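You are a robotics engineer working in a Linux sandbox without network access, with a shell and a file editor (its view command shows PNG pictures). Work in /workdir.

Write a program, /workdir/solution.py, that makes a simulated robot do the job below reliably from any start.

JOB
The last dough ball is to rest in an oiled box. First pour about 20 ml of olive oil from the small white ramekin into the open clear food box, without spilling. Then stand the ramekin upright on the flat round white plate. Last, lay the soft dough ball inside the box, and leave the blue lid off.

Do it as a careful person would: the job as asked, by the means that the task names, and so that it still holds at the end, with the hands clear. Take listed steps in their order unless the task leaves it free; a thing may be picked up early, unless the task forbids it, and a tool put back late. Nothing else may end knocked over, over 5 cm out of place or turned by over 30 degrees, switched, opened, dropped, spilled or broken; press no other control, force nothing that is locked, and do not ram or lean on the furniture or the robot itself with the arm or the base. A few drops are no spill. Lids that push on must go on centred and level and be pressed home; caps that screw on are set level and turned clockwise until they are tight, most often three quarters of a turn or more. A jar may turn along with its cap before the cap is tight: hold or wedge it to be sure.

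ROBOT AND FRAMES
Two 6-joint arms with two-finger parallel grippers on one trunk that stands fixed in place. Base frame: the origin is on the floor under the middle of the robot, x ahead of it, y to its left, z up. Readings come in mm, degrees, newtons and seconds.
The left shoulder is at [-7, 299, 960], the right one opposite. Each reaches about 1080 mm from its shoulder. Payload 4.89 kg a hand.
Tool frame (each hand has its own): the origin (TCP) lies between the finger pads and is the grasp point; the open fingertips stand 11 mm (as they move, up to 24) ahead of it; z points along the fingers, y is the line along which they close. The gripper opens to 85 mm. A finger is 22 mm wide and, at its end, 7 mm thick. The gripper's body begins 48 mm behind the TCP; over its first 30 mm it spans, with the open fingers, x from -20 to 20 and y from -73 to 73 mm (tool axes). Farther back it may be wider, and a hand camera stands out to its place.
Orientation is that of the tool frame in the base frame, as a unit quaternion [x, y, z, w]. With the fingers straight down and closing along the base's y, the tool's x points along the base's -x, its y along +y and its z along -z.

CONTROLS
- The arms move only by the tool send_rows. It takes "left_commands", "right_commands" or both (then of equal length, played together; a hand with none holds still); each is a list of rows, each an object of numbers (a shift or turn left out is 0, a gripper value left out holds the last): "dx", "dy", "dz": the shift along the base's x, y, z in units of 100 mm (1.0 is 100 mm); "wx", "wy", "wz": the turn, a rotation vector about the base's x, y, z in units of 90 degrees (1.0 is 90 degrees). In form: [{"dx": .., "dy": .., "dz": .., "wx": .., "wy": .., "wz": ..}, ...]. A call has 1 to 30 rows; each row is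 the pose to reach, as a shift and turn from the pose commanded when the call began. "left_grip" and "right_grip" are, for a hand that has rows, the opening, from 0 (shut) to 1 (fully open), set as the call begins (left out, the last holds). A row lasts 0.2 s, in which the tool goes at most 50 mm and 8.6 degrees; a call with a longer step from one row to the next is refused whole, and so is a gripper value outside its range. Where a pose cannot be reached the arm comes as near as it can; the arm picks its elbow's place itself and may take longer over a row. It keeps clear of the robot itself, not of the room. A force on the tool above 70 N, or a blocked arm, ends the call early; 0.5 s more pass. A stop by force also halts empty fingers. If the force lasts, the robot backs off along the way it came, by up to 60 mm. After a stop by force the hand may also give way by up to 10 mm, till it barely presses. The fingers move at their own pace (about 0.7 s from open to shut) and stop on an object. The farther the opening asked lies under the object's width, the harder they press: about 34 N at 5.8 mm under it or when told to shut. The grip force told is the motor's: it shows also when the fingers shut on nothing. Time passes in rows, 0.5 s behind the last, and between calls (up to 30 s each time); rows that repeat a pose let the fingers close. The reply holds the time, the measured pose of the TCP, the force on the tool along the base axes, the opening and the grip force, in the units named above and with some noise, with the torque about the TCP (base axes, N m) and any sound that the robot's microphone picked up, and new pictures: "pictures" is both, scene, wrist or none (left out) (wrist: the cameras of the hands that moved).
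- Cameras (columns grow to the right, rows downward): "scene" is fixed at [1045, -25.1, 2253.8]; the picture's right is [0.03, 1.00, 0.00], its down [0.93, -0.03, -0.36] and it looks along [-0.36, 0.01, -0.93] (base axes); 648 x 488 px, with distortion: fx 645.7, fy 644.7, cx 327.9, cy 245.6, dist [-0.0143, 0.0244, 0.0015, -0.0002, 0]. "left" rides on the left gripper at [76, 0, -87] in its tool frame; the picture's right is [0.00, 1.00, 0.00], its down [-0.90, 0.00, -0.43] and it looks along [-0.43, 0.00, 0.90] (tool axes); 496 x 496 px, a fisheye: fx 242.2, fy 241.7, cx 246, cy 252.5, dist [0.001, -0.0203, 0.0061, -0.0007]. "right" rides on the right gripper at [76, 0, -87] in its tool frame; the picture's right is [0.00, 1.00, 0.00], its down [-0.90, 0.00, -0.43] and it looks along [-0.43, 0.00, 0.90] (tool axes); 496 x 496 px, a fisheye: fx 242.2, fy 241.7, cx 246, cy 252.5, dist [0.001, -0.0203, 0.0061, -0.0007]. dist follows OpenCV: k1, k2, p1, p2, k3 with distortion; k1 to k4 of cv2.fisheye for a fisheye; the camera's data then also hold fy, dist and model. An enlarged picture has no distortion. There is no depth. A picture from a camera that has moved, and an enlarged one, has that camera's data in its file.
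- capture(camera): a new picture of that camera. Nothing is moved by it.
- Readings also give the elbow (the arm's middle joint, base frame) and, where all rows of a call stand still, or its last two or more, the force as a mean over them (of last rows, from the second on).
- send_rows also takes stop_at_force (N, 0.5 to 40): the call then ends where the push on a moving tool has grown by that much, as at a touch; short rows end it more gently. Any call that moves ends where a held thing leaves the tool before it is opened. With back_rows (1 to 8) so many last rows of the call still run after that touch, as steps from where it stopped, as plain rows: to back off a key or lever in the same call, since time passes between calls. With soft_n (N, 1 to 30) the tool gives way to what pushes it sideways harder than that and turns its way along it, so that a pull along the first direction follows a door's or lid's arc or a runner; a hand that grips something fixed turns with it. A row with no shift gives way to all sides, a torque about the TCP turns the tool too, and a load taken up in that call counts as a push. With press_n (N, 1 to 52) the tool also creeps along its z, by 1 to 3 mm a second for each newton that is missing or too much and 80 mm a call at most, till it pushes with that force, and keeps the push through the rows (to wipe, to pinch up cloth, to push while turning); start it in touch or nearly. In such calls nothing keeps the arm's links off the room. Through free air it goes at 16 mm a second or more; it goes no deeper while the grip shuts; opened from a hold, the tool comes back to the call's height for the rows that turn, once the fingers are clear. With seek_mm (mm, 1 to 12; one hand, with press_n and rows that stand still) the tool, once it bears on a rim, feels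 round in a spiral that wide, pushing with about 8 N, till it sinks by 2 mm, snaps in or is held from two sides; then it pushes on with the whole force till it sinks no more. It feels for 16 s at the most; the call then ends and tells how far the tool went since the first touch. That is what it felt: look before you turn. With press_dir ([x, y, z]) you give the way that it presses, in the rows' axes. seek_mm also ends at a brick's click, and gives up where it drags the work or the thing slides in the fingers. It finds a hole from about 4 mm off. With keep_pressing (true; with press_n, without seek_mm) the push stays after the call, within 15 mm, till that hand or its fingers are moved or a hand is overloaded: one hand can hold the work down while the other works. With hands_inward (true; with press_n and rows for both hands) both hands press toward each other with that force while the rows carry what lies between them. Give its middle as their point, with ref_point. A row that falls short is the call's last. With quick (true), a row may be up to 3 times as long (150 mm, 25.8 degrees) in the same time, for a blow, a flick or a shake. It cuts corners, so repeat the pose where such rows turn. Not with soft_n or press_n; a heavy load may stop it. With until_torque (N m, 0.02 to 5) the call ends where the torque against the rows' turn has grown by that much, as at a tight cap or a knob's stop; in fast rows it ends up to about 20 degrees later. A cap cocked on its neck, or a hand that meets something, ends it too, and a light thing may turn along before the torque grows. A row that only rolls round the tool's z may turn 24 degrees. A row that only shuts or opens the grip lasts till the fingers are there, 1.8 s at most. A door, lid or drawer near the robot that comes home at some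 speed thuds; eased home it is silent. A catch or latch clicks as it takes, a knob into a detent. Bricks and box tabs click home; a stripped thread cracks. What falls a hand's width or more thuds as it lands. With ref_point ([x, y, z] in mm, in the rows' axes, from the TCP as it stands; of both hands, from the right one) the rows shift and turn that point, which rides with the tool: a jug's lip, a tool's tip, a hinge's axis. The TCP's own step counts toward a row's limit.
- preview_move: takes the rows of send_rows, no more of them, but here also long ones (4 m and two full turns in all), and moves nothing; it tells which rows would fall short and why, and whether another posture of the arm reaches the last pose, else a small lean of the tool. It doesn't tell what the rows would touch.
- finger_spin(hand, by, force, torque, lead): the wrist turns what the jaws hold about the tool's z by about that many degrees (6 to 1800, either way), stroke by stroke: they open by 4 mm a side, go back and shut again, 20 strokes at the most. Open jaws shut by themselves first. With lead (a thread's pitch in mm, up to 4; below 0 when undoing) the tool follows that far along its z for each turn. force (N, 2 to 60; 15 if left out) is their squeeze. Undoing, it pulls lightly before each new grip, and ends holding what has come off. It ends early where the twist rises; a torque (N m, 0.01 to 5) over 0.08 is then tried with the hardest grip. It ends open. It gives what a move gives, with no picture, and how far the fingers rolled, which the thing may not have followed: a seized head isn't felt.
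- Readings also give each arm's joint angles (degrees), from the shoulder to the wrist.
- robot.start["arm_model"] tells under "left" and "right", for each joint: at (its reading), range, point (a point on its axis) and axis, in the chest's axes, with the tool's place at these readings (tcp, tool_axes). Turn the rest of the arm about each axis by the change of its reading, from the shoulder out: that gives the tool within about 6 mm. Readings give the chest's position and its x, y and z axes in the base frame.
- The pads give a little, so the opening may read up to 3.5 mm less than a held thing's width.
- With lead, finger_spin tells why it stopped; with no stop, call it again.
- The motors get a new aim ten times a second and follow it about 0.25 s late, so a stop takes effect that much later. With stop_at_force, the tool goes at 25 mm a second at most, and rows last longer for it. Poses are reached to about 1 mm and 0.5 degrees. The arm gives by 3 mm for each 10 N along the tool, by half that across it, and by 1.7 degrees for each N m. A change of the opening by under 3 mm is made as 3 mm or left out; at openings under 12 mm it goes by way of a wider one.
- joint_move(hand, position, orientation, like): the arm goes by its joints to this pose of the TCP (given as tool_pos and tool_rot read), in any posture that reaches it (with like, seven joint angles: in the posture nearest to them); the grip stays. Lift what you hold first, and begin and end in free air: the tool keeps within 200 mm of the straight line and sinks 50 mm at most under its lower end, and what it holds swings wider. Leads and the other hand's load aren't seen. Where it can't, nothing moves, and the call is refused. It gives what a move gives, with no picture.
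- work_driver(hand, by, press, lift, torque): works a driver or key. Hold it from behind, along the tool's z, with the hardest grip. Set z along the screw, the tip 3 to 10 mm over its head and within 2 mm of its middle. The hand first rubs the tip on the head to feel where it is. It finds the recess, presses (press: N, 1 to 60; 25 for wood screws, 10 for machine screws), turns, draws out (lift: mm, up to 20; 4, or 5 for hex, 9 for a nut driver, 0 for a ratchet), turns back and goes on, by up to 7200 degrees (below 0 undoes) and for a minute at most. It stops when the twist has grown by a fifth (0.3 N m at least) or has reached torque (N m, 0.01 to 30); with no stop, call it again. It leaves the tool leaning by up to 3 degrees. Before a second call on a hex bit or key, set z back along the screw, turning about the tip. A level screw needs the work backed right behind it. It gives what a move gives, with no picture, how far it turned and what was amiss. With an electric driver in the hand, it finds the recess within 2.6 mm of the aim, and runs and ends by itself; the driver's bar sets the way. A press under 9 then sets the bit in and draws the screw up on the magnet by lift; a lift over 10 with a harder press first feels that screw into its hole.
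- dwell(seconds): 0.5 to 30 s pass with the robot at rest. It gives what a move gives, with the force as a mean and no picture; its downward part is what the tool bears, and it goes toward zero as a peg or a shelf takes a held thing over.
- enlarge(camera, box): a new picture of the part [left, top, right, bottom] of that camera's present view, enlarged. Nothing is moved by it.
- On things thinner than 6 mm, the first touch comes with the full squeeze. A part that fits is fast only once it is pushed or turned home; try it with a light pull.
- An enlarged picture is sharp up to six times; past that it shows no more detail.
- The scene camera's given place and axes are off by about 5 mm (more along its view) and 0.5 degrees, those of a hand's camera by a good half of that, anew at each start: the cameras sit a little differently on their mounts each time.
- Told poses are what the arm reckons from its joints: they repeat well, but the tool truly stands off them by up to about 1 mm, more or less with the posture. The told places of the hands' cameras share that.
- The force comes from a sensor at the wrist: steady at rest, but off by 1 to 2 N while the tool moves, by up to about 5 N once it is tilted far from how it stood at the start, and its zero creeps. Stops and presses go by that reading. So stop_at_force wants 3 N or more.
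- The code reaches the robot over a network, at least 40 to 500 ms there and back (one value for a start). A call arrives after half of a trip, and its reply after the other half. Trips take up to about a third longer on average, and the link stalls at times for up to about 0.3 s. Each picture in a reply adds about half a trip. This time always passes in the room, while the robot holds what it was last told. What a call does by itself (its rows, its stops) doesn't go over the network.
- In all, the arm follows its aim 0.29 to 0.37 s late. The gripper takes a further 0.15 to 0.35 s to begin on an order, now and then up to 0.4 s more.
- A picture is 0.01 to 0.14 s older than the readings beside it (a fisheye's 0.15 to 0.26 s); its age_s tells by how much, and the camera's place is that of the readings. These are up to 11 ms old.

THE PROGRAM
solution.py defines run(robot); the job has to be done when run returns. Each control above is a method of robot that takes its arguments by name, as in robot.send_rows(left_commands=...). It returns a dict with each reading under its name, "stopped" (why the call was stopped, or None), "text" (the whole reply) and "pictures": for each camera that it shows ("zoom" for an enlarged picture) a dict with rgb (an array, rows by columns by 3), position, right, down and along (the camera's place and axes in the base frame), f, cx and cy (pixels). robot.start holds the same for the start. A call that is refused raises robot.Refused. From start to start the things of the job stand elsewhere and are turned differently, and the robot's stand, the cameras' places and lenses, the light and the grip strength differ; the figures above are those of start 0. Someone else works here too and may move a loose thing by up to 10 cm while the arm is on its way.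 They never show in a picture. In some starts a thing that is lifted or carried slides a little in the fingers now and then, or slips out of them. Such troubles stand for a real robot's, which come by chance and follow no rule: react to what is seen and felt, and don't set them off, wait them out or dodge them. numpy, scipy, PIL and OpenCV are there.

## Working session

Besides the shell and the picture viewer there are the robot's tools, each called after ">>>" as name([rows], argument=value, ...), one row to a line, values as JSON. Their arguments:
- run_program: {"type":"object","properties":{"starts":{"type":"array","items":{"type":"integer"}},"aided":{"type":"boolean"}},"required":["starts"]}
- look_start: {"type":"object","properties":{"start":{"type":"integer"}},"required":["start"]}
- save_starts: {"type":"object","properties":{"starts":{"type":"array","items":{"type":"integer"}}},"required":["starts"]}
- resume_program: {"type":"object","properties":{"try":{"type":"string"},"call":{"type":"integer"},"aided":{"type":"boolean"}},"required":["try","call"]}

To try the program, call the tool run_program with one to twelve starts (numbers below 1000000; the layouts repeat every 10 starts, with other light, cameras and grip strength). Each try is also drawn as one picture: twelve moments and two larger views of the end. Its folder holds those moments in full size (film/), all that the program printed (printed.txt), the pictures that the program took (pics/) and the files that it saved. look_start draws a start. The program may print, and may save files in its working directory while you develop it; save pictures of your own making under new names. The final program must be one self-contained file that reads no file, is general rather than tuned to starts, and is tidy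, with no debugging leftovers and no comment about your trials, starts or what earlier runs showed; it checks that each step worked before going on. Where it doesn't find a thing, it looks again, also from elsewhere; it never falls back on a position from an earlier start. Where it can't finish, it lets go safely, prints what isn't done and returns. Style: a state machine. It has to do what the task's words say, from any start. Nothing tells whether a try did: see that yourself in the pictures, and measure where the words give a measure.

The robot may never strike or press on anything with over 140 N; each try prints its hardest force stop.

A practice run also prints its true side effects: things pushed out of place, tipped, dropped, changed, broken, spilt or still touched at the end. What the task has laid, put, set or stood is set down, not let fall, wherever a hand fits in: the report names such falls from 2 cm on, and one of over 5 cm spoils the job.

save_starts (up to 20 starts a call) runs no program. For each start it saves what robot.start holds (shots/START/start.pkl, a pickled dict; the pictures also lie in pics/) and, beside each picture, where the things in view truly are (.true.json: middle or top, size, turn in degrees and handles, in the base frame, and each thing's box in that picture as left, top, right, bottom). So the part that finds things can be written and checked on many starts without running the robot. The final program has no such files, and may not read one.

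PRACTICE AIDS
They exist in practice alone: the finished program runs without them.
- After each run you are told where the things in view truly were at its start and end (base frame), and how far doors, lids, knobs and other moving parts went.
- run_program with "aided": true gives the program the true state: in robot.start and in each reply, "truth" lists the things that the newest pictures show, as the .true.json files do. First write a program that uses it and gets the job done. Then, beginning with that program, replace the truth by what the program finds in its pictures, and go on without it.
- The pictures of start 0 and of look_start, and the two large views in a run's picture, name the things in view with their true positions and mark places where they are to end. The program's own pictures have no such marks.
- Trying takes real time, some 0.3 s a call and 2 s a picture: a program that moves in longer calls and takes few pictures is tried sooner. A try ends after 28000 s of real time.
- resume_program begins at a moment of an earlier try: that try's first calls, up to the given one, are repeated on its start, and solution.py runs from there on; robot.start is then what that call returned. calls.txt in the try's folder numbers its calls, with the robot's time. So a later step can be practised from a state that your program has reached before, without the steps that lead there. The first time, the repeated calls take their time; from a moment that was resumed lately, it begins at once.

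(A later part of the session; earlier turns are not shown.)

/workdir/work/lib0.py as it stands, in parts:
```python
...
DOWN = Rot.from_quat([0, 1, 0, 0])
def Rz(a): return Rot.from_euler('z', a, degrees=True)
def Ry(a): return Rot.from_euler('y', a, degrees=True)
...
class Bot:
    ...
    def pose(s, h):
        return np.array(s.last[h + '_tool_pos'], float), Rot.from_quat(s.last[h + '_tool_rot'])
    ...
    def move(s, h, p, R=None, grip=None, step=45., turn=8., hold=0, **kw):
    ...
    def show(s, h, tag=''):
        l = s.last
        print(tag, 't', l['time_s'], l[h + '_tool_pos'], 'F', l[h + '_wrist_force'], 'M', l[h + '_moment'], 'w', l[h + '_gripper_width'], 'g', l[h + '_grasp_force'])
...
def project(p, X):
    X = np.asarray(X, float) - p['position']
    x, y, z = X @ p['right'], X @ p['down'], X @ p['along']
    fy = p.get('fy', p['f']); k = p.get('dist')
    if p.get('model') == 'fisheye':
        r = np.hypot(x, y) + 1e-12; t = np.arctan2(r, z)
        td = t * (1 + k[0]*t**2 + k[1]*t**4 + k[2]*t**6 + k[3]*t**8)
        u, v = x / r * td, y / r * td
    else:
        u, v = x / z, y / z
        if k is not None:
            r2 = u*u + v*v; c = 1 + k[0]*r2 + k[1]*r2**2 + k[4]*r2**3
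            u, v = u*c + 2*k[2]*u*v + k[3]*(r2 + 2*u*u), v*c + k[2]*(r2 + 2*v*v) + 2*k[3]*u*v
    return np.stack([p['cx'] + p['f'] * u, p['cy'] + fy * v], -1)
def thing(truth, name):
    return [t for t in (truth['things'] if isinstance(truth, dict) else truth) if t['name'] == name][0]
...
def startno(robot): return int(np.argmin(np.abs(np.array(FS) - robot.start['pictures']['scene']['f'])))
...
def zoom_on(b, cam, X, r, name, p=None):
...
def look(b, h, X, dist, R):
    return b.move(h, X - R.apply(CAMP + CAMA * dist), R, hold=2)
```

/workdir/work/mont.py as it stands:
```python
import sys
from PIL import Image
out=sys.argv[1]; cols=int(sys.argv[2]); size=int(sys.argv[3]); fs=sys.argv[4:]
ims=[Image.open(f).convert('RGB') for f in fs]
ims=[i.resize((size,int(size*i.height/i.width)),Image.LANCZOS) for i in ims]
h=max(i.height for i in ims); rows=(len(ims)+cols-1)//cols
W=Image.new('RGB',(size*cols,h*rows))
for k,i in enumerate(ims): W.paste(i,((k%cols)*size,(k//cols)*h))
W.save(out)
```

View /workdir/work/a.png

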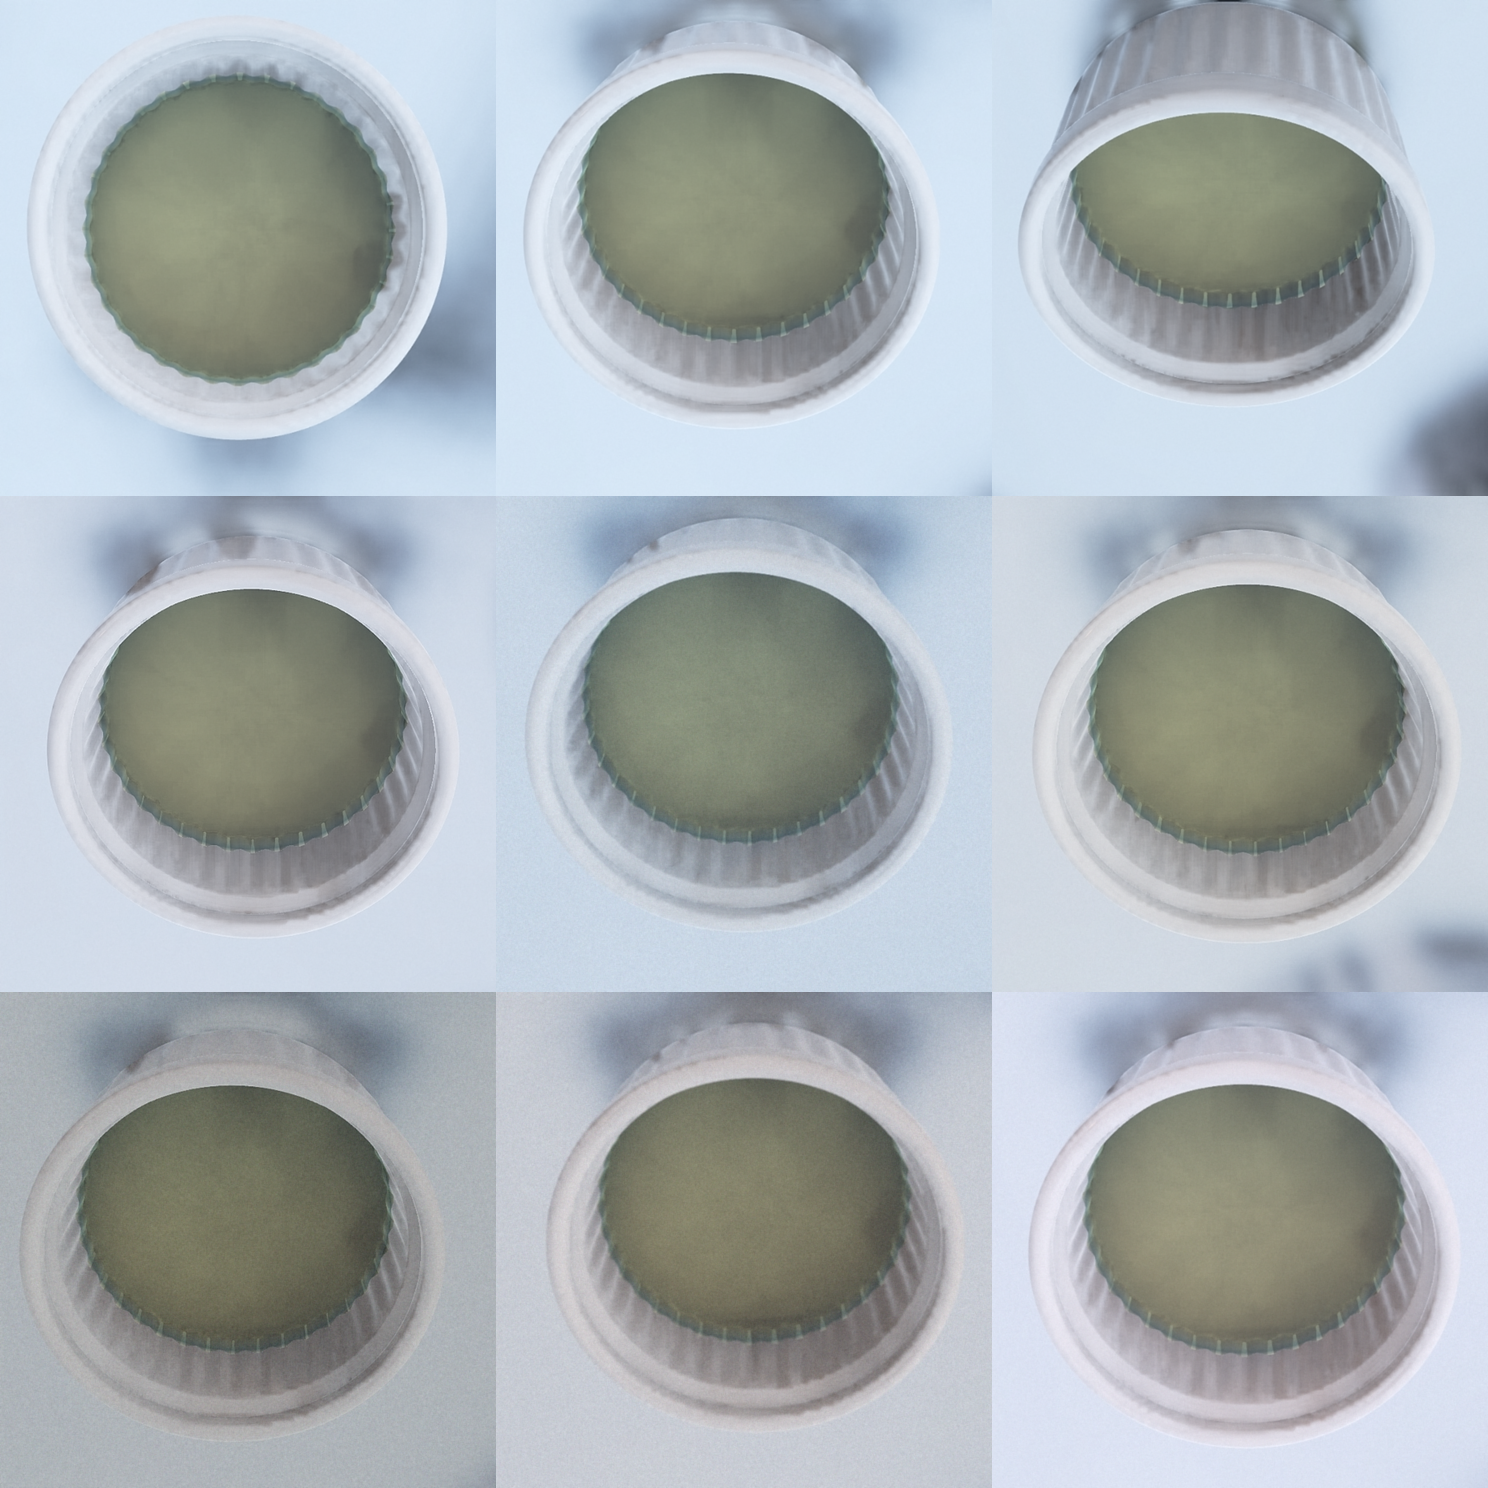

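```bash
cd /workdir; cat > work/fit0.py <<'EOF'
import sys, pickle, numpy as np, cv2
sys.path.insert(0,'work')
from lib0 import *
from scipy.optimize import least_squares
from scipy.ndimage import map_coordinates, gaussian_filter
def circ(c, r, z, a): return np.stack([c[0]+r*np.cos(a), c[1]+r*np.sin(a), np.full_like(a, z)], -1)
def chans(p):
    f = np.log(gaussian_filter(p['rgb'].astype(float), (1,1,0)) + 4)
    return dict(rb=f[...,0]-f[...,2], lum=f.mean(-1), gb=f[...,1]-f[...,2], r=f[...,0])
def edges(img, q, n, span, sign):
    t = np.arange(-span, span+.01, .5)
    P = q[:,None] + t[None,:,None]*n[:,None]
    v = map_coordinates(img, [P[...,1], P[...,0]], order=1, mode='nearest')
    g = np.gradient(v, axis=1)*sign
    i = g.argmax(1)
    return q + t[i][:,None]*n, g.max(1)
def adj(p, m):
    A = np.array([p['right'], p['down'], p['along']]).T
    B = A @ Rot.from_rotvec(m[3:], degrees=True).as_matrix()
    return dict(p, position=p['position'] + A @ m[:3], right=B[:,0], down=B[:,1], along=B[:,2])
def back(p, q, z):
    d = (q[:,:1]-p['cx'])/p['f']*p['right'] + (q[:,1:]-p['cy'])/p['f']*p['down'] + p['along']
    return p['position'] + d*((z-p['position'][2])/d[:,2:])
if __name__ == '__main__':
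  for s, c in ((0,(679,12)),(1,(590,100)),(2,(666,70)),(3,(736,69)),(4,(682,78)),(5,(715,61)),(6,(642,-6)),(7,(615,-43)),(10,(679,12)),(11,(590,100))):
    V = [pickle.load(open(f'runs/006_start{s}/v{i}.pkl','rb')) for i in range(6 if s==0 else 3)]
    C = [chans(p) for p in V]
    x = np.array([0,0,0,0,0,0, 44.5,943, 38.7,945, 35.5,911.])
    a = np.linspace(0, 2*np.pi, 120, endpoint=False)
    for it, span in enumerate((25,12,6,4)):
        obs = []
        for p, ch in zip(V, C):
            pp = adj(p, x[:6]); az = np.arctan2(*(pp['position'][:2]-c)[::-1]); off = np.hypot(*(pp['position'][:2]-c))
            rel = np.cos(a-az)
            for k, (name, sign, m) in enumerate((('rb', -1, rel < (2 if off<30 else 0.1)), ('r', 1, rel > (2 if off<30 else .75)), ('r', 1, rel < (2 if off<30 else -0.2)))):
                if not m.any(): continue
                r, z = x[6+2*k:8+2*k]
                q = project(pp, circ(c, r, z, a[m])); n = project(pp, circ(c, r+1, z, a[m])) - q; n /= np.linalg.norm(n,axis=1)[:,None]
                e, g = edges(ch[name], q, n, span, sign); obs.append((p, k, e, a[m]))
        def res(x):
            o = [np.hypot(*(back(adj(p, x[:6]), e, x[7+2*k])[:,:2]-c).T) - x[6+2*k] for p,k,e,_ in obs]
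            return np.r_[np.concatenate(o), x[:3]*.05, x[3:6]*.5, (x[7]-943.5)*3]
        x = least_squares(res, x, loss='soft_l1', f_scale=.2).x
    print(s, x.round(2), np.median(np.abs(res(x))).round(3))
    if s in (0,1):
        p,k,e,aa = obs[0]; rr = np.hypot(*(back(adj(p, x[:6]), e, x[7])[:,:2]-c).T); print(rr[::4].round(1))
        p,k,e,aa = obs[1]; rr = np.hypot(*(back(adj(p, x[:6]), e, x[11])[:,:2]-c).T); print(rr[::4].round(1))
EOF
python3 work/fit0.py; python3 -c "
from PIL import Image
a=Image.open('runs/006_start0/v2.png').crop((130,260,330,420)).resize((800,640),Image.LANCZOS)
b=Image.open('runs/005_start0/lzt51.png').crop((40,0,240,160)).resize((800,640),Image.LANCZOS)
W=Image.new('RGB',(1600,640));W.paste(a,(0,0));W.paste(b,(800,0));W.save('work/a.png')"
```

```text
0 [ 4.500000e-01  1.050000e+00  1.883700e+02  1.700000e-01 -3.000000e-02
  5.000000e-02  5.400000e-01  9.314500e+02 -1.592443e+04 -2.681440e+03
  5.500000e-01  9.313800e+02] 0.002
[0.5 0.5 0.5 0.5 0.5 0.5 0.5 0.5 0.5 0.5 0.5 0.5 0.5 0.5 0.5 0.5 0.5 0.5
 0.5 0.5 0.5 0.5 0.5 0.5 0.5 0.5 0.5 0.5 0.5 0.5]
[0.6 0.6 0.6 0.6 0.6 0.6 0.6 0.6 0.5 0.5 0.5 0.5 0.5 0.5 0.5 0.5 0.5 0.5
 0.5 0.5 0.5 0.5 0.5 0.6 0.6 0.6 0.6 0.6 0.6 0.6]
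1 [-4.0000e-02  1.5200e+00  2.2240e+01  3.2000e-01 -1.9000e-01  2.1900e+00
  3.9220e+01  9.4353e+02  3.4600e+01  9.3926e+02  3.3500e+01  9.1811e+02] 0.153
[39.4 39.6 39.5 39.6 39.6 39.6 39.5 39.4 39.4 39.3 39.2 39.1 39.2 39.2
 39.2 39.3 39.3 39.4 39.4 39.2 39.2 38.8 38.9 38.8 38.9 38.9 38.9 38.9
 39.1 39.3]
[33.6 33.3 33.3 33.6 33.8 33.7 33.4 33.4 33.6 33.8 33.7 33.4 33.4 33.6
 33.7 33.6 33.4 33.4 33.6 33.5 33.5 33.3 33.3 33.5 33.5 33.5 33.3 33.3
 33.5 33.8]
2 [-5.7000000e-01  1.2900000e+00  1.7366000e+02 -6.0000000e-02
 -4.0000000e-01 -1.6000000e-01  3.1300000e+00  9.3344000e+02
 -1.4327029e+05 -9.7829100e+03  2.6900000e+00  9.3122000e+02] 0.036
3 [ 8.0000e-02  1.8000e-01  4.8200e+00 -2.0000e-01 -2.6000e-01  7.0000e-01
  4.4860e+01  9.4448e+02  3.8770e+01  9.3745e+02  3.8030e+01  9.1665e+02] 0.245
4 [-1.23000000e+00  1.74000000e+00  1.60270000e+02  2.35000000e+00
 -3.50000000e-01  3.37600000e+01  6.51000000e+00  9.34290000e+02
 -5.01145515e+06 -3.30668398e+06  5.32000000e+00  9.31300000e+02] 0.058
5 [-1.420000e+00  6.780000e+00  1.778500e+02 -1.229000e+01 -2.827000e+01
 -2.700000e-01  1.350000e+00  9.436400e+02 -1.757333e+04 -2.991517e+04
  1.040000e+00  9.438200e+02] 0.007
6 [ 1.0000e+00  1.5900e+00  3.5210e+01 -8.0000e-02  1.5000e-01  7.5000e-01
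  3.6200e+01  9.4345e+02  3.1600e+01  9.3769e+02  3.0960e+01  9.2004e+02] 0.203
7 [-2.7100e+00  9.6000e-01  3.2170e+01 -1.5000e-01  4.7000e-01 -2.3900e+00
  3.7150e+01  9.4349e+02  3.3000e+01  9.3899e+02  3.1710e+01  9.1933e+02] 0.16
10 [-1.800000e-01  1.180000e+00  1.880800e+02 -6.100000e-01 -1.840000e+00
 -5.000000e-02  5.200000e-01  9.313000e+02  1.759357e+04 -9.205040e+03
  5.200000e-01  9.310900e+02] 0.007
11 [-8.7000e-01  2.8300e+00  9.7100e+00  9.0000e-02  6.2000e-01  3.5000e-01
  4.2390e+01  9.4343e+02  3.7020e+01  9.3644e+02  3.6270e+01  9.1572e+02] 0.242
```

View /workdir/work/a.png

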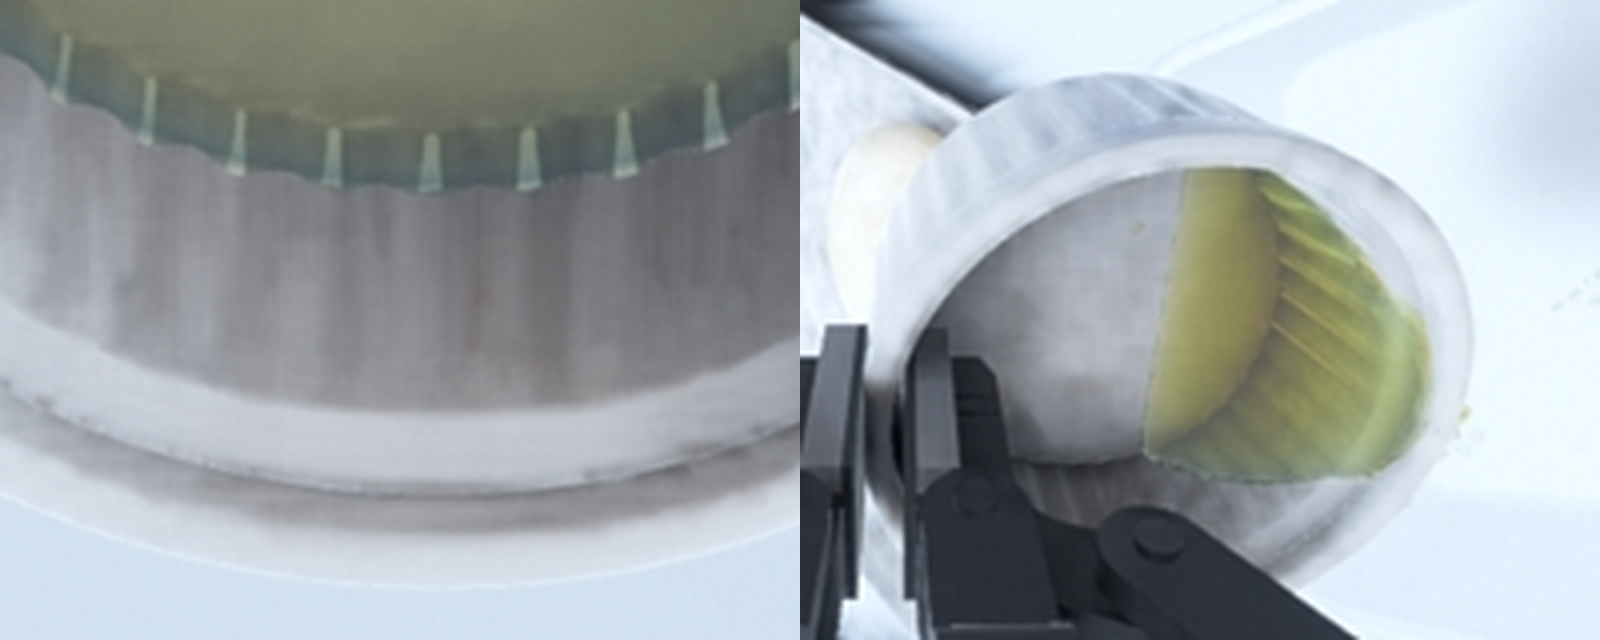

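```bash
cd /workdir; python3 - <<'EOF'
s=open('work/fit0.py').read()
s=s.replace("o = [np.hypot(*(back(adj(p, x[:6]), e, x[7+2*k])[:,:2]-c).T) - x[6+2*k] for p,k,e,_ in obs]","o = [(np.hypot(*(back(adj(p, x[:6]), e, x[7+2*k])[:,:2]-c).T)/x[6+2*k] - 1)*40 for p,k,e,_ in obs]")
s=s.replace("x[:3]*.05, x[3:6]*.5, (x[7]-943.5)*3]","np.repeat(np.r_[x[:3]*.02, x[3:6]*.1, (x[7]-943.5)*.2, (x[6]-44.5)*.3, (x[9]-945)*.05],30)]")
s=s.replace("if __name__","np.set_printoptions(suppress=True,linewidth=200)\nif __name__")
open('work/fit0.py','w').write(s)
EOF
python3 work/fit0.py
cat work/lib0.py > solution.py; cat >> solution.py <<'EOF'

def run(robot):
    b = Bot(robot)
    k = startno(robot)
    T = robot.start['truth']
    ram = np.array(thing(T, 'oil ramekin')['centre']); bx = np.array(thing(T, 'food box')['centre'])
    def sh(t): b.show('left', t); print('    mean', b.last.get('left_mean force'))
    def tr(tag): print(tag, thing(robot.capture(camera='left')['truth'], 'oil ramekin'), b.pose('left')[0], b.last['left_gripper_width'])
    az = -30
    u = Rz(az).apply([1, 0, 0])
    R0 = Rz(az + 90) * DOWN
    rim = np.r_[ram[:2], 946]
    dz = {0: -4, 10: -8}[k]
    g = rim + 41.5 * u + [0, 0, dz]
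    cen = R0.inv().apply(rim - [0, 0, 12] - g)
    def lz(n):
        p, R = b.pose('left'); zoom_on(b, 'left', p + R.apply(cen), 54, 'lz' + n); tr(n)
    look(b, 'left', rim - [0,0,16], 190, R0); zoom_on(b, 'left', rim - [0,0,16], 56, 'v0')
    b.move('left', g + [0, 0, 80], R0, grip=24)
    b.move('left', g, R0, step=15, hold=2); sh('down')
    b.move('left', g, R0, grip=0, hold=6); sh('shut')
    lz('grip')
    b.move('left', g + [0, 0, 30], R0, step=5, hold=2); sh('lift')
    lz('lift')
    lipoff = R0.inv().apply(rim - 43 * u - g)
    lip = np.r_[bx[:2], 1020]
    b.move('left', g + [0, 0, 80], R0, step=10)
    def at(th, **kw):
        R = Rot.from_rotvec(-th * np.cross([0, 0, 1], u), degrees=True) * R0
        return b.move('left', lip - R.apply(lipoff), R, hold=4, **kw)
    at(0, step=15)
    lz('t0')
    for th in (10, 20, 30, 38, 44):
        at(th, turn=2); lz('t%d' % th)
    for th in (50, 56, 62, 68):
        at(th, turn=1); lz('t%d' % th); robot.dwell(seconds=3); lz('t%db' % th); robot.dwell(seconds=6); lz('t%dc' % th)
        at(35, turn=2); lz('b%d' % th)
        at(th, turn=2)
    at(85, turn=2); robot.dwell(seconds=5); lz('t85')
    at(0, turn=3); lz('e0')
    b.move('left', g + [0, 0, 80], R0, step=20)
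    b.move('left', g + [0, 0, 15], R0, step=20)
    b.move('left', g + [0, 0, -5], R0, step=2, stop_at_force=5); sh('set')
    b.move('left', b.pose('left')[0], R0, grip=24, hold=5)
    b.move('left', g + [0, 0, 80], R0, step=20); tr('end')
    c = np.r_[thing(b.last['truth'], 'oil ramekin')['centre'][:2], 930]
    for i, (yaw, tilt) in enumerate([(0, 25.5), (0, 0), (0, -15), (70, 0), (-70, 0), (-140, 0)]):
        look(b, 'left', c, 190, Rz(yaw) * Ry(tilt) * DOWN)
        z = zoom_on(b, 'left', c, 56, 'e%d' % i)
    c = np.r_[bx[:2], 930]
    look(b, 'left', c, 250, DOWN)
    z = zoom_on(b, 'left', c, 130, 'box')
EOF
```

```text
0 [  2.4    3.99   1.32  -0.11   0.24  -0.4   44.44 945.84  41.99 965.79  38.01 916.97] 0.19
[44.6 44.6 44.6 44.5 44.7 44.6 44.3 44.2 44.2 44.1 44.2 44.3 44.5 44.7 44.7 44.9 44.8 44.9 44.7 44.7 44.4 44.2 44.1 44.  44.  44.1 44.3 44.2 44.3 44.5]
[38.3 37.9 37.5 37.5 37.9 38.1 38.1 37.8 37.8 38.1 38.1 38.3 37.9 37.9 38.3 38.1 38.1 37.9 37.9 38.3 38.1 38.1 37.8 37.8 37.9 37.9 37.9 37.5 37.6 37.9]
1 [ -0.52   1.98   0.15   0.43  -0.04   1.27  44.51 944.93  39.77 943.09  38.   916.15] 0.12
[44.7 44.8 44.8 44.8 44.8 44.8 44.7 44.7 44.5 44.5 44.5 44.4 44.4 44.5 44.5 44.6 44.7 44.7 44.8 44.6 44.4 44.5 44.1 43.9 44.  44.1 44.2 44.2 44.4 44.5]
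[38.3 37.9 37.6 37.9 38.4 38.4 38.  37.9 38.  38.4 38.4 38.  37.8 38.  38.3 38.1 38.  37.9 38.  38.  38.  37.9 37.8 37.9 37.9 38.  37.8 37.5 37.8 38.1]
2 [  1.3    2.77   4.14  -0.07   0.16  -0.54  44.48 945.72  39.58 943.22  37.87 917.38] 0.097
3 [  0.17   0.17   4.86  -0.19  -0.29   0.59  44.87 944.37  40.1  944.32  38.07 916.43] 0.129
4 [  3.19   0.46   3.58   0.13   0.2   -0.75  44.45 946.1   39.52 943.54  37.78 918.01] 0.102
5 [ -1.82  -1.88   0.87   0.14   0.03  -0.05  44.52 946.06  39.69 944.02  37.97 917.47] 0.111
6 [  1.3    2.12   1.     0.04   0.2    0.03  44.49 945.65  39.58 943.93  37.91 917.35] 0.131
7 [ -2.51   1.64   1.56   0.03   0.26  -1.33  44.48 945.88  39.79 943.67  37.84 917.39] 0.133
10 [ -1.41   0.18   7.91   0.35   0.36  -2.91  44.5  944.99  39.79 944.28  37.87 916.5 ] 0.158
11 [ -0.59   3.26   0.72   0.17   0.53   0.34  44.61 943.87  40.05 943.52  38.09 915.  ] 0.126
```

>>> run_program(starts=[0,10], aided=true)

```text
start 0: the program ran to its end; ended at 201 s after 143 calls; force stops 0; side effects: none; picture: runs/007_start0/film.png
truly, at the start (base frame, mm): oil ramekin middle [679.0, 12.0, 923.0], turned 70.0 degrees; food box middle [607.0, -184.0, 934.0], turned -2.0 degrees; side plate middle [650.0, 230.0, 910.0], turned -90.0 degrees; dough ball middle [885.0, -229.0, 917.0]
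truly, at the end (base frame, mm): oil ramekin middle [680.0, 9.0, 923.0], turned 64.0 degrees; food box middle [607.0, -184.0, 934.0], turned -2.0 degrees; side plate middle [650.0, 230.0, 910.0], turned -90.0 degrees; dough ball middle [885.0, -229.0, 917.0]; lid middle [650.0, -450.0, 918.0], turned -90.0 degrees
truly, parts that move: kitchen scale tare button slides from 0 (shut) to 2 (open) mm: -0 at the start, -0 to -0 on the way, -0 at the end
'centre': [648.0, -209.0, 1042.0], 'size': [90.0, 88.0, 46.0], 'yaw': 66.0, 'tilt': 59, 'foot_top_z': [986.0, 1099.0]} [ 651.4 -209.8 1087.5] 6.7
b56 {'name': 'oil ramekin', 'centre': [651.0, -211.0, 1024.0], 'size': [90.0, 88.0, 46.0], 'yaw': 69.0, 'tilt': 39, 'foot_top_z': [973.0, 1074.0]} [ 668.7 -219.7 1065.3] 6.7
t62 {'name': 'oil ramekin', 'centre': [645.0, -206.0, 1047.0], 'size': [90.0, 88.0, 46.0], 'yaw': 65.0, 'tilt': 65, 'foot_top_z': [991.0, 1104.0]} [ 644.3 -205.5 1092.9] 6.7
t62b {'name': 'oil ramekin', 'centre': [645.0, -206.0, 1047.0], 'size': [90.0, 88.0, 46.0], 'yaw': 65.0, 'tilt': 65, 'foot_top_z': [991.0, 1104.0]} [ 644.3 -205.5 1092.9] 6.7
t62c {'name': 'oil ramekin', 'centre': [645.0, -206.0, 1047.0], 'size': [90.0, 88.0, 46.0], 'yaw': 65.0, 'tilt': 65, 'foot_top_z': [991.0, 1104.0]} [ 644.3 -205.5 1092.9] 6.7
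b62 {'name': 'oil ramekin', 'centre': [652.0, -211.0, 1024.0], 'size': [90.0, 88.0, 46.0], 'yaw': 69.0, 'tilt': 39, 'foot_top_z': [973.0, 1074.0]} [ 669.2 -219.6 1065. ] 6.7
t68 {'name': 'oil ramekin', 'centre': [644.0, -206.0, 1051.0], 'size': [90.0, 88.0, 46.0], 'yaw': 61.0, 'tilt': 72, 'foot_top_z': [999.0, 1103.0]} [ 638.2 -201.7 1096.3] 6.0
t68b {'name': 'oil ramekin', 'centre': [644.0, -206.0, 1051.0], 'size': [90.0, 88.0, 46.0], 'yaw': 61.0, 'tilt': 72, 'foot_top_z': [999.0, 1103.0]} [ 638.2 -201.7 1096.3] 6.0
t68c {'name': 'oil ramekin', 'centre': [644.0, -206.0, 1051.0], 'size': [90.0, 88.0, 46.0], 'yaw': 61.0, 'tilt': 72, 'foot_top_z': [999.0, 1103.0]} [ 638.2 -201.7 1096.3] 6.0
b68 {'name': 'oil ramekin', 'centre': [651.0, -211.0, 1023.0], 'size': [90.0, 88.0, 46.0], 'yaw': 63.0, 'tilt': 39, 'foot_top_z': [976.0, 1071.0]} [ 668.5 -219.2 1065.8] 6.0
t85 {'name': 'oil ramekin', 'centre': [633.0, -201.0, 1062.0], 'size': [90.0, 88.0, 46.0], 'yaw': 59.0, 'tilt': 88, 'foot_top_z': [1014.0, 1110.0]} [ 616.3 -190.1 1103.4] 6.0
e0 {'name': 'oil ramekin', 'centre': [644.0, -207.0, 993.0], 'size': [90.0, 88.0, 46.0], 'yaw': 64.0, 'tilt': 8, 'foot_top_z': [963.0, 1024.0]} [ 677.1 -224.  1020.4] 6.0
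STOP stopped in row 7 (left hand): the force on the tool changed by as much as was asked; the commanded pose now lies on the row's line, as far along as the tool got
set t 169.2 [715.2, -9.1, 948.7] F [-0.3, 0.7, -1.7] M [-0.14, -0.11, 0.01] w 6.0 g 32.6
    mean None
end {'name': 'oil ramekin', 'centre': [680.0, 9.0, 923.0], 'size': [90.0, 88.0, 46.0], 'yaw': 64.0, 'tilt': 0, 'foot_top_z': [900.0, 946.0]} [ 715.2   -9.2 1021.8] 24.0

start 10: the program ran to its end; ended at 170 s after 143 calls; force stops 0; side effects: dough box was pushed out of place; picture: runs/007_start10/film.png
truly, at the start (base frame, mm): oil ramekin middle [679.0, 12.0, 923.0], turned 70.0 degrees; food box middle [607.0, -184.0, 934.0], turned -2.0 degrees; side plate middle [650.0, 230.0, 910.0], turned -90.0 degrees; dough ball middle [885.0, -229.0, 917.0]; lid middle [650.0, -450.0, 918.0], turned -90.0 degrees
truly, at the end (base frame, mm): oil ramekin middle [684.0, 16.0, 927.0], turned 54.0 degrees; food box middle [655.0, -16.0, 934.0], turned 15.0 degrees; side plate middle [650.0, 230.0, 910.0], turned -90.0 degrees; dough ball middle [885.0, -229.0, 917.0]; lid middle [650.0, -450.0, 918.0], turned -90.0 degrees
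truly, parts that move: kitchen scale tare button slides from 0 (shut) to 2 (open) mm: -0 at the start, -0 to -0 on the way, -0 at the end
tre': [649.0, -209.0, 1042.0], 'size': [90.0, 88.0, 46.0], 'yaw': 61.0, 'tilt': 60, 'foot_top_z': [991.0, 1093.0]} [ 653.4 -210.8 1085. ] 5.5
b56 {'name': 'oil ramekin', 'centre': [651.0, -210.0, 1028.0], 'size': [90.0, 88.0, 46.0], 'yaw': 61.0, 'tilt': 44, 'foot_top_z': [980.0, 1076.0]} [ 666.6 -218.2 1067.7] 5.5
t62 {'name': 'oil ramekin', 'centre': [646.0, -208.0, 1047.0], 'size': [90.0, 88.0, 46.0], 'yaw': 60.0, 'tilt': 66, 'foot_top_z': [996.0, 1098.0]} [ 646.8 -207.4 1090.5] 5.5
t62b {'name': 'oil ramekin', 'centre': [646.0, -208.0, 1047.0], 'size': [90.0, 88.0, 46.0], 'yaw': 60.0, 'tilt': 66, 'foot_top_z': [996.0, 1098.0]} [ 646.8 -207.4 1090.5] 5.5
t62c {'name': 'oil ramekin', 'centre': [646.0, -208.0, 1047.0], 'size': [90.0, 88.0, 46.0], 'yaw': 60.0, 'tilt': 66, 'foot_top_z': [996.0, 1098.0]} [ 646.8 -207.4 1090.5] 5.5
b62 {'name': 'oil ramekin', 'centre': [652.0, -210.0, 1027.0], 'size': [90.0, 88.0, 46.0], 'yaw': 61.0, 'tilt': 44, 'foot_top_z': [979.0, 1075.0]} [ 667.  -218.8 1066.9] 5.5
t68 {'name': 'oil ramekin', 'centre': [645.0, -206.0, 1052.0], 'size': [90.0, 88.0, 46.0], 'yaw': 60.0, 'tilt': 72, 'foot_top_z': [1002.0, 1102.0]} [ 641.5 -204.2 1095.1] 5.5
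t68b {'name': 'oil ramekin', 'centre': [645.0, -206.0, 1052.0], 'size': [90.0, 88.0, 46.0], 'yaw': 60.0, 'tilt': 72, 'foot_top_z': [1002.0, 1102.0]} [ 641.5 -204.2 1095.1] 5.5
t68c {'name': 'oil ramekin', 'centre': [645.0, -206.0, 1052.0], 'size': [90.0, 88.0, 46.0], 'yaw': 60.0, 'tilt': 72, 'foot_top_z': [1002.0, 1102.0]} [ 641.5 -204.2 1095.1] 5.5
b68 {'name': 'oil ramekin', 'centre': [651.0, -209.0, 1028.0], 'size': [90.0, 88.0, 46.0], 'yaw': 61.0, 'tilt': 45, 'foot_top_z': [979.0, 1076.0]} [ 664.9 -217.1 1068. ] 5.5
t85 {'name': 'oil ramekin', 'centre': [634.0, -200.0, 1063.0], 'size': [90.0, 88.0, 46.0], 'yaw': 60.0, 'tilt': 89, 'foot_top_z': [1017.0, 1109.0]} [ 620.  -191.4 1103.3] 5.5
e0 {'name': 'oil ramekin', 'centre': [641.0, -204.0, 1009.0], 'size': [90.0, 88.0, 46.0], 'yaw': 60.0, 'tilt': 41, 'foot_top_z': [962.0, 1055.0]} [ 653.7 -210.8 1053. ] 5.2
STOP stopped in row 3 (left hand): the force on the tool changed by as much as was asked; the commanded pose now lies on the row's line, as far along as the tool got
set t 142.2 [714.6, -8.1, 956.4] F [0.1, 0.2, 0.9] M [-0.01, 0.09, -0.02] w 6.5 g 44.8
    mean None
end {'name': 'oil ramekin', 'centre': [684.0, 16.0, 927.0], 'size': [90.0, 88.0, 46.0], 'yaw': 54.0, 'tilt': 0, 'foot_top_z': [904.0, 950.0]} [ 715.2   -8.7 1017.9] 24.0
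```

```bash
cd /workdir/runs/; for s in 0 10; do sed -e "s/{'name': 'oil ramekin', //; s/'size': \[90.0, 88.0, 46.0\], //; s/'foot_top_z.*}//" 007_start$s/printed.txt | grep -v '[0-9][bc] ' | cut -c1-150 | head -20; done; python3 ../work/mont.py ../work/a.png 5 320 007_start0/lz{grip,lift,t10,t20,t30,t38,t44,t50,t50c,b50,t56c,b56,t62c,b62,t68c,b68,t85}.png 007_start0/{e0,e2,box}.png
```

```text
down t 7.9 [714.8, -9.0, 941.7] F [-0.1, -0.5, 0.4] M [0.08, -0.02, 0.0] w 24.0 g 0.0
    mean [-0.05, -0.27, 0.33]
shut t 10.1 [714.5, -8.2, 943.8] F [-0.9, 0.0, 4.3] M [0.26, 0.41, 0.03] w 7.2 g 34.3
    mean [-0.75, 0.12, 2.95]
grip 'centre': [679.0, 11.0, 924.0], 'yaw': 71.0, 'tilt': 2,  [714.5  -8.2 943.8] 7.2
lift t 13.6 [715.9, -9.6, 970.3] F [-0.1, -0.2, -3.0] M [-0.01, -0.1, -0.02] w 6.7 g 33.4
    mean [-0.21, -0.21, -2.86]
lift 'centre': [681.0, 10.0, 949.0], 'yaw': 71.0, 'tilt': 4,  [715.9  -9.6 970.3] 6.7
t0 'centre': [650.0, -169.0, 994.0], 'yaw': 71.0, 'tilt': 4,  [ 684.6 -188.2 1016.4] 6.7
t10 'centre': [648.0, -209.0, 1002.0], 'yaw': 71.0, 'tilt': 14,  [ 679.9 -226.7 1031. ] 6.7
t20 'centre': [650.0, -209.0, 1010.0], 'yaw': 71.0, 'tilt': 24,  [ 676.7 -223.3 1045.1] 6.7
t30 'centre': [651.0, -211.0, 1019.0], 'yaw': 70.0, 'tilt': 34,  [ 671.8 -221.6 1058.5] 6.7
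t38 'centre': [652.0, -210.0, 1027.0], 'yaw': 68.0, 'tilt': 42,  [ 667.  -218.9 1068.7] 6.7
t44 'centre': [650.0, -210.0, 1032.0], 'yaw': 68.0, 'tilt': 48,  [ 662.  -215.3 1076.1] 6.7
t50 'centre': [649.0, -209.0, 1037.0], 'yaw': 67.0, 'tilt': 53,  [ 656.9 -213.3 1082.2] 6.7
b50 'centre': [651.0, -210.0, 1024.0], 'yaw': 69.0, 'tilt': 39,  [ 668.8 -219.7 1065.3] 6.7
t56 'centre': [648.0, -209.0, 1042.0], 'yaw': 66.0, 'tilt': 59,  [ 651.4 -209.8 1087.5] 6.7
b56 'centre': [651.0, -211.0, 1024.0], 'yaw': 69.0, 'tilt': 39,  [ 668.7 -219.7 1065.3] 6.7
t62 'centre': [645.0, -206.0, 1047.0], 'yaw': 65.0, 'tilt': 65,  [ 644.3 -205.5 1092.9] 6.7
b62 'centre': [652.0, -211.0, 1024.0], 'yaw': 69.0, 'tilt': 39,  [ 669.2 -219.6 1065. ] 6.7
down t 7.5 [715.0, -9.0, 938.3] F [0.2, 0.2, -0.1] M [0.0, 0.03, 0.02] w 24.0 g 0.1
    mean [0.29, -0.16, -0.13]
shut t 9.6 [714.4, -7.9, 940.4] F [0.1, -0.1, 5.9] M [0.35, 0.69, 0.03] w 6.8 g 44.8
    mean [0.06, -0.54, 5.49]
grip 'centre': [680.0, 12.0, 924.0], 'yaw': 70.0, 'tilt': 2,  [714.4  -7.9 940.4] 6.8
lift t 12.5 [715.4, -8.4, 965.1] F [0.3, -0.3, -2.5] M [0.0, -0.03, -0.02] w 6.8 g 44.8
    mean [0.24, -0.15, -2.94]
lift 'centre': [681.0, 11.0, 947.0], 'yaw': 70.0, 'tilt': 4,  [715.4  -8.4 965.1] 6.8
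t0 'centre': [650.0, -172.0, 994.0], 'yaw': 70.0, 'tilt': 4,  [ 684.7 -191.8 1013.3] 6.8
t10 'centre': [649.0, -208.0, 1001.0], 'yaw': 70.0, 'tilt': 14,  [ 679.9 -225.9 1026.6] 6.8
t20 'centre': [652.0, -210.0, 1010.0], 'yaw': 69.0, 'tilt': 24,  [ 678.5 -225.2 1041.1] 6.8
t30 'centre': [651.0, -211.0, 1019.0], 'yaw': 69.0, 'tilt': 34,  [ 673.1 -223.  1055.4] 6.8
t38 'centre': [652.0, -210.0, 1027.0], 'yaw': 68.0, 'tilt': 42,  [ 669.4 -219.4 1066. ] 6.8
t44 'centre': [651.0, -211.0, 1031.0], 'yaw': 64.0, 'tilt': 48,  [ 664.3 -217.3 1072.4] 6.5
t50 'centre': [650.0, -210.0, 1037.0], 'yaw': 63.0, 'tilt': 54,  [ 659.6 -214.7 1079.9] 6.5
b50 'centre': [651.0, -211.0, 1029.0], 'yaw': 64.0, 'tilt': 45,  [ 665.8 -217.8 1069.4] 6.5
t56 'centre': [649.0, -209.0, 1042.0], 'yaw': 61.0, 'tilt': 60,  [ 653.4 -210.8 1085. ] 5.5
b56 'centre': [651.0, -210.0, 1028.0], 'yaw': 61.0, 'tilt': 44,  [ 666.6 -218.2 1067.7] 5.5
t62 'centre': [646.0, -208.0, 1047.0], 'yaw': 60.0, 'tilt': 66,  [ 646.8 -207.4 1090.5] 5.5
b62 'centre': [652.0, -210.0, 1027.0], 'yaw': 61.0, 'tilt': 44,  [ 667.  -218.8 1066.9] 5.5
```

View /workdir/work/a.png

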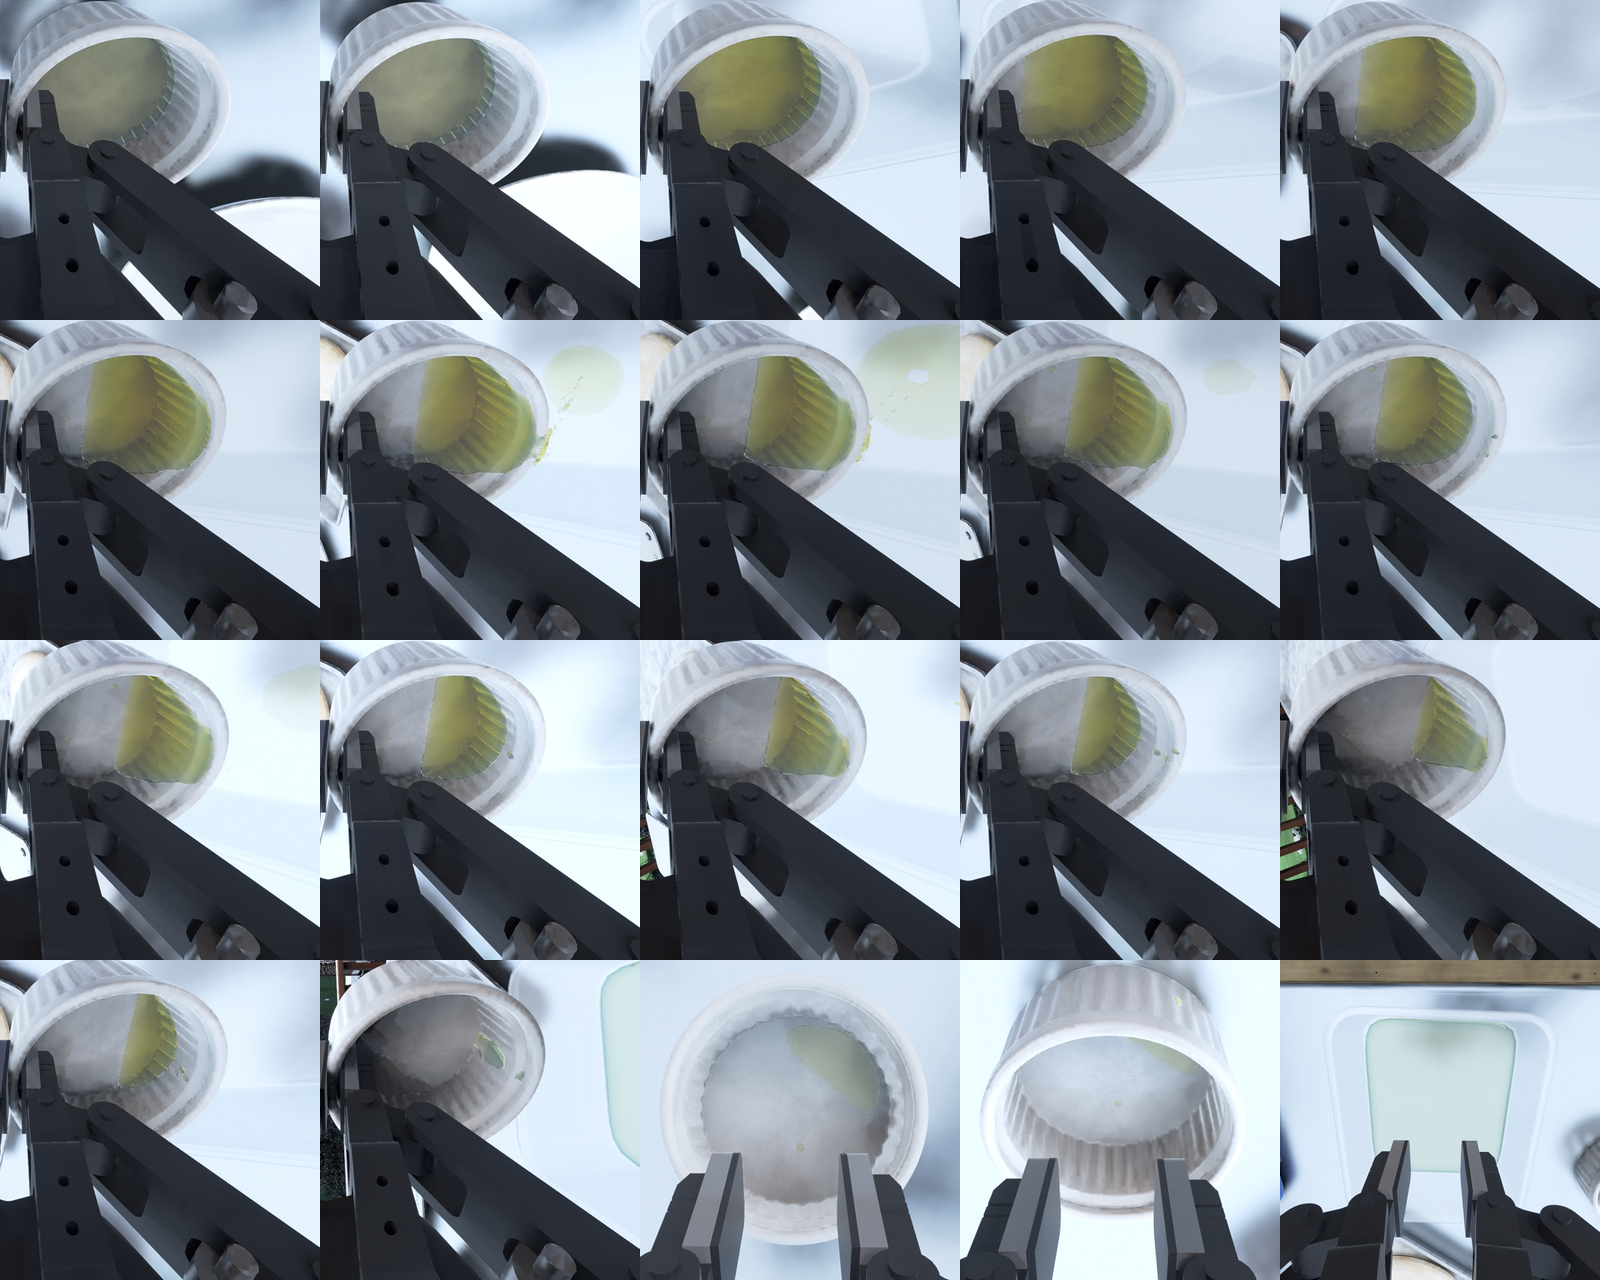

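```bash
cd /workdir/runs/; python3 ../work/mont.py ../work/a.png 3 500 $(ls 007_start10/film/*.png | sed -n '2p;7p;10p')  007_start0/lzt30.png 007_start10/lzt30.png 007_start10/lzb56.png; python3 -c "
import pickle
p=pickle.load(open('007_start0/lzt30.pkl','rb')); print(p['f'],p['cx'],p['cy'])"
```

```text
418.4 36.0 95.3
```

View /workdir/work/a.png

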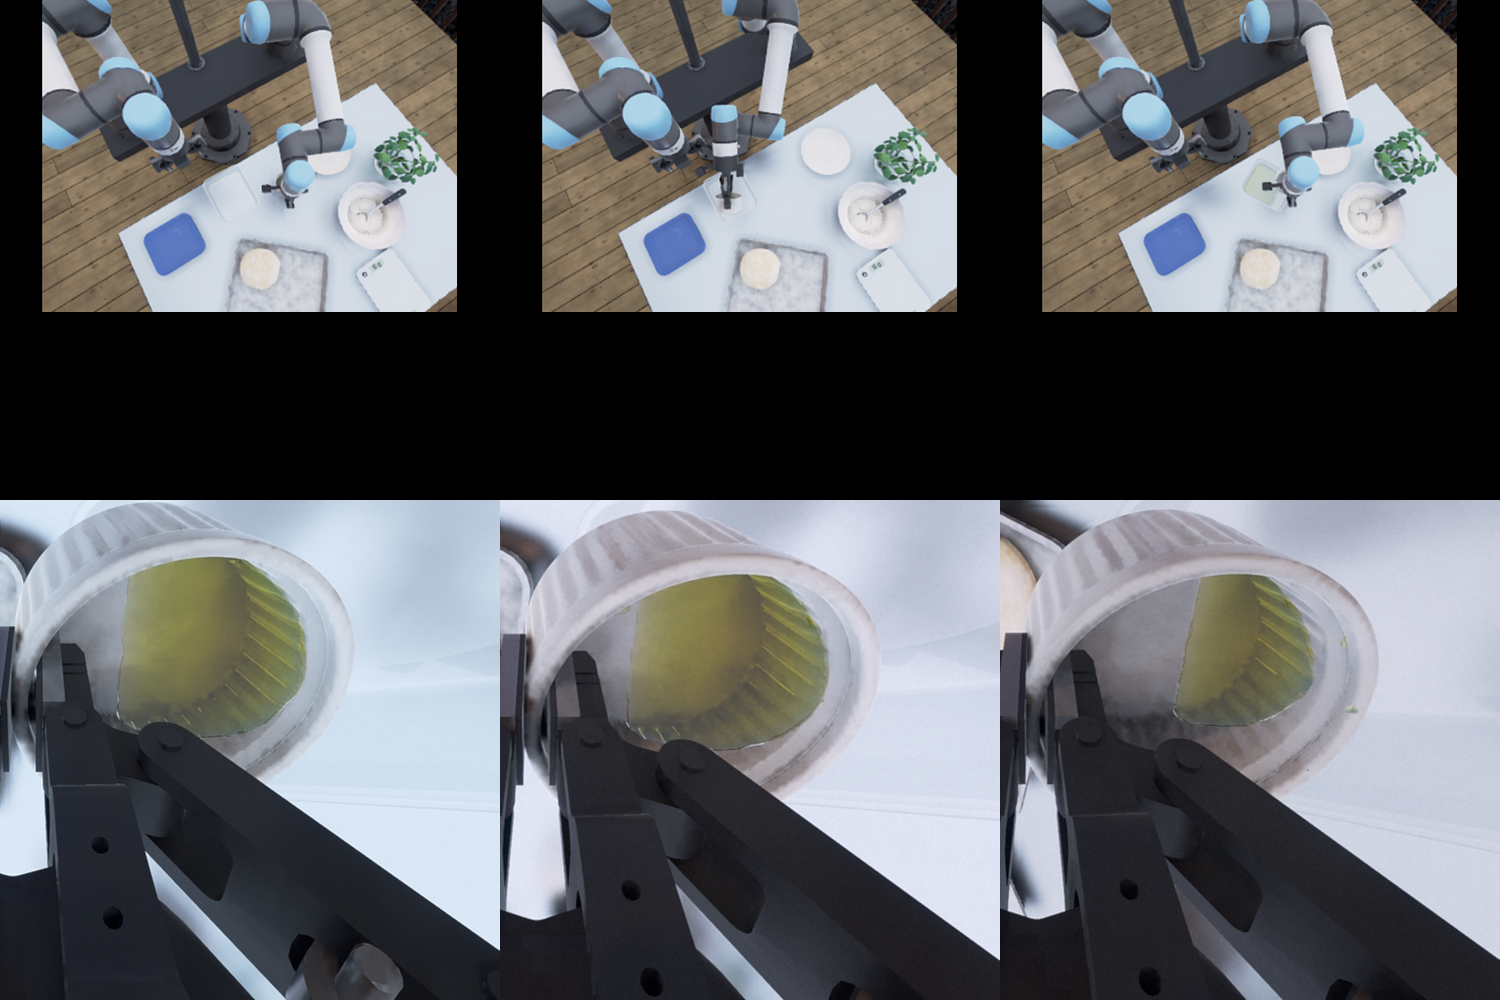

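```bash
cd /workdir; cat > work/prof.py <<'EOF'
import sys; sys.path.insert(0,'work')
from fit0 import *
c=(680,9); m=np.array([2.4,3.99,1.32,-0.11,0.24,-0.4])
ims=[]
for i in (0,1,2):
    p=pickle.load(open(f'runs/007_start0/e{i}.pkl','rb'))
    g=p['rgb'].astype(float); g=np.clip((g-120)*2.0,0,255).astype(np.uint8)
    ims.append(cv2.resize(g,None,fx=1.1,fy=1.1,interpolation=cv2.INTER_CUBIC))
row2=[]
for i in (3,4,5):
    p=pickle.load(open(f'runs/007_start0/e{i}.pkl','rb'))
    g=p['rgb'].astype(float); g=np.clip((g-120)*2.0,0,255).astype(np.uint8)
    row2.append(cv2.resize(g,None,fx=1.1,fy=1.1,interpolation=cv2.INTER_CUBIC))
Image.fromarray(np.vstack([np.hstack(ims),np.hstack(row2)])).save('work/a.png')
EOF
python3 work/prof.py
```

```text
(no output)
```

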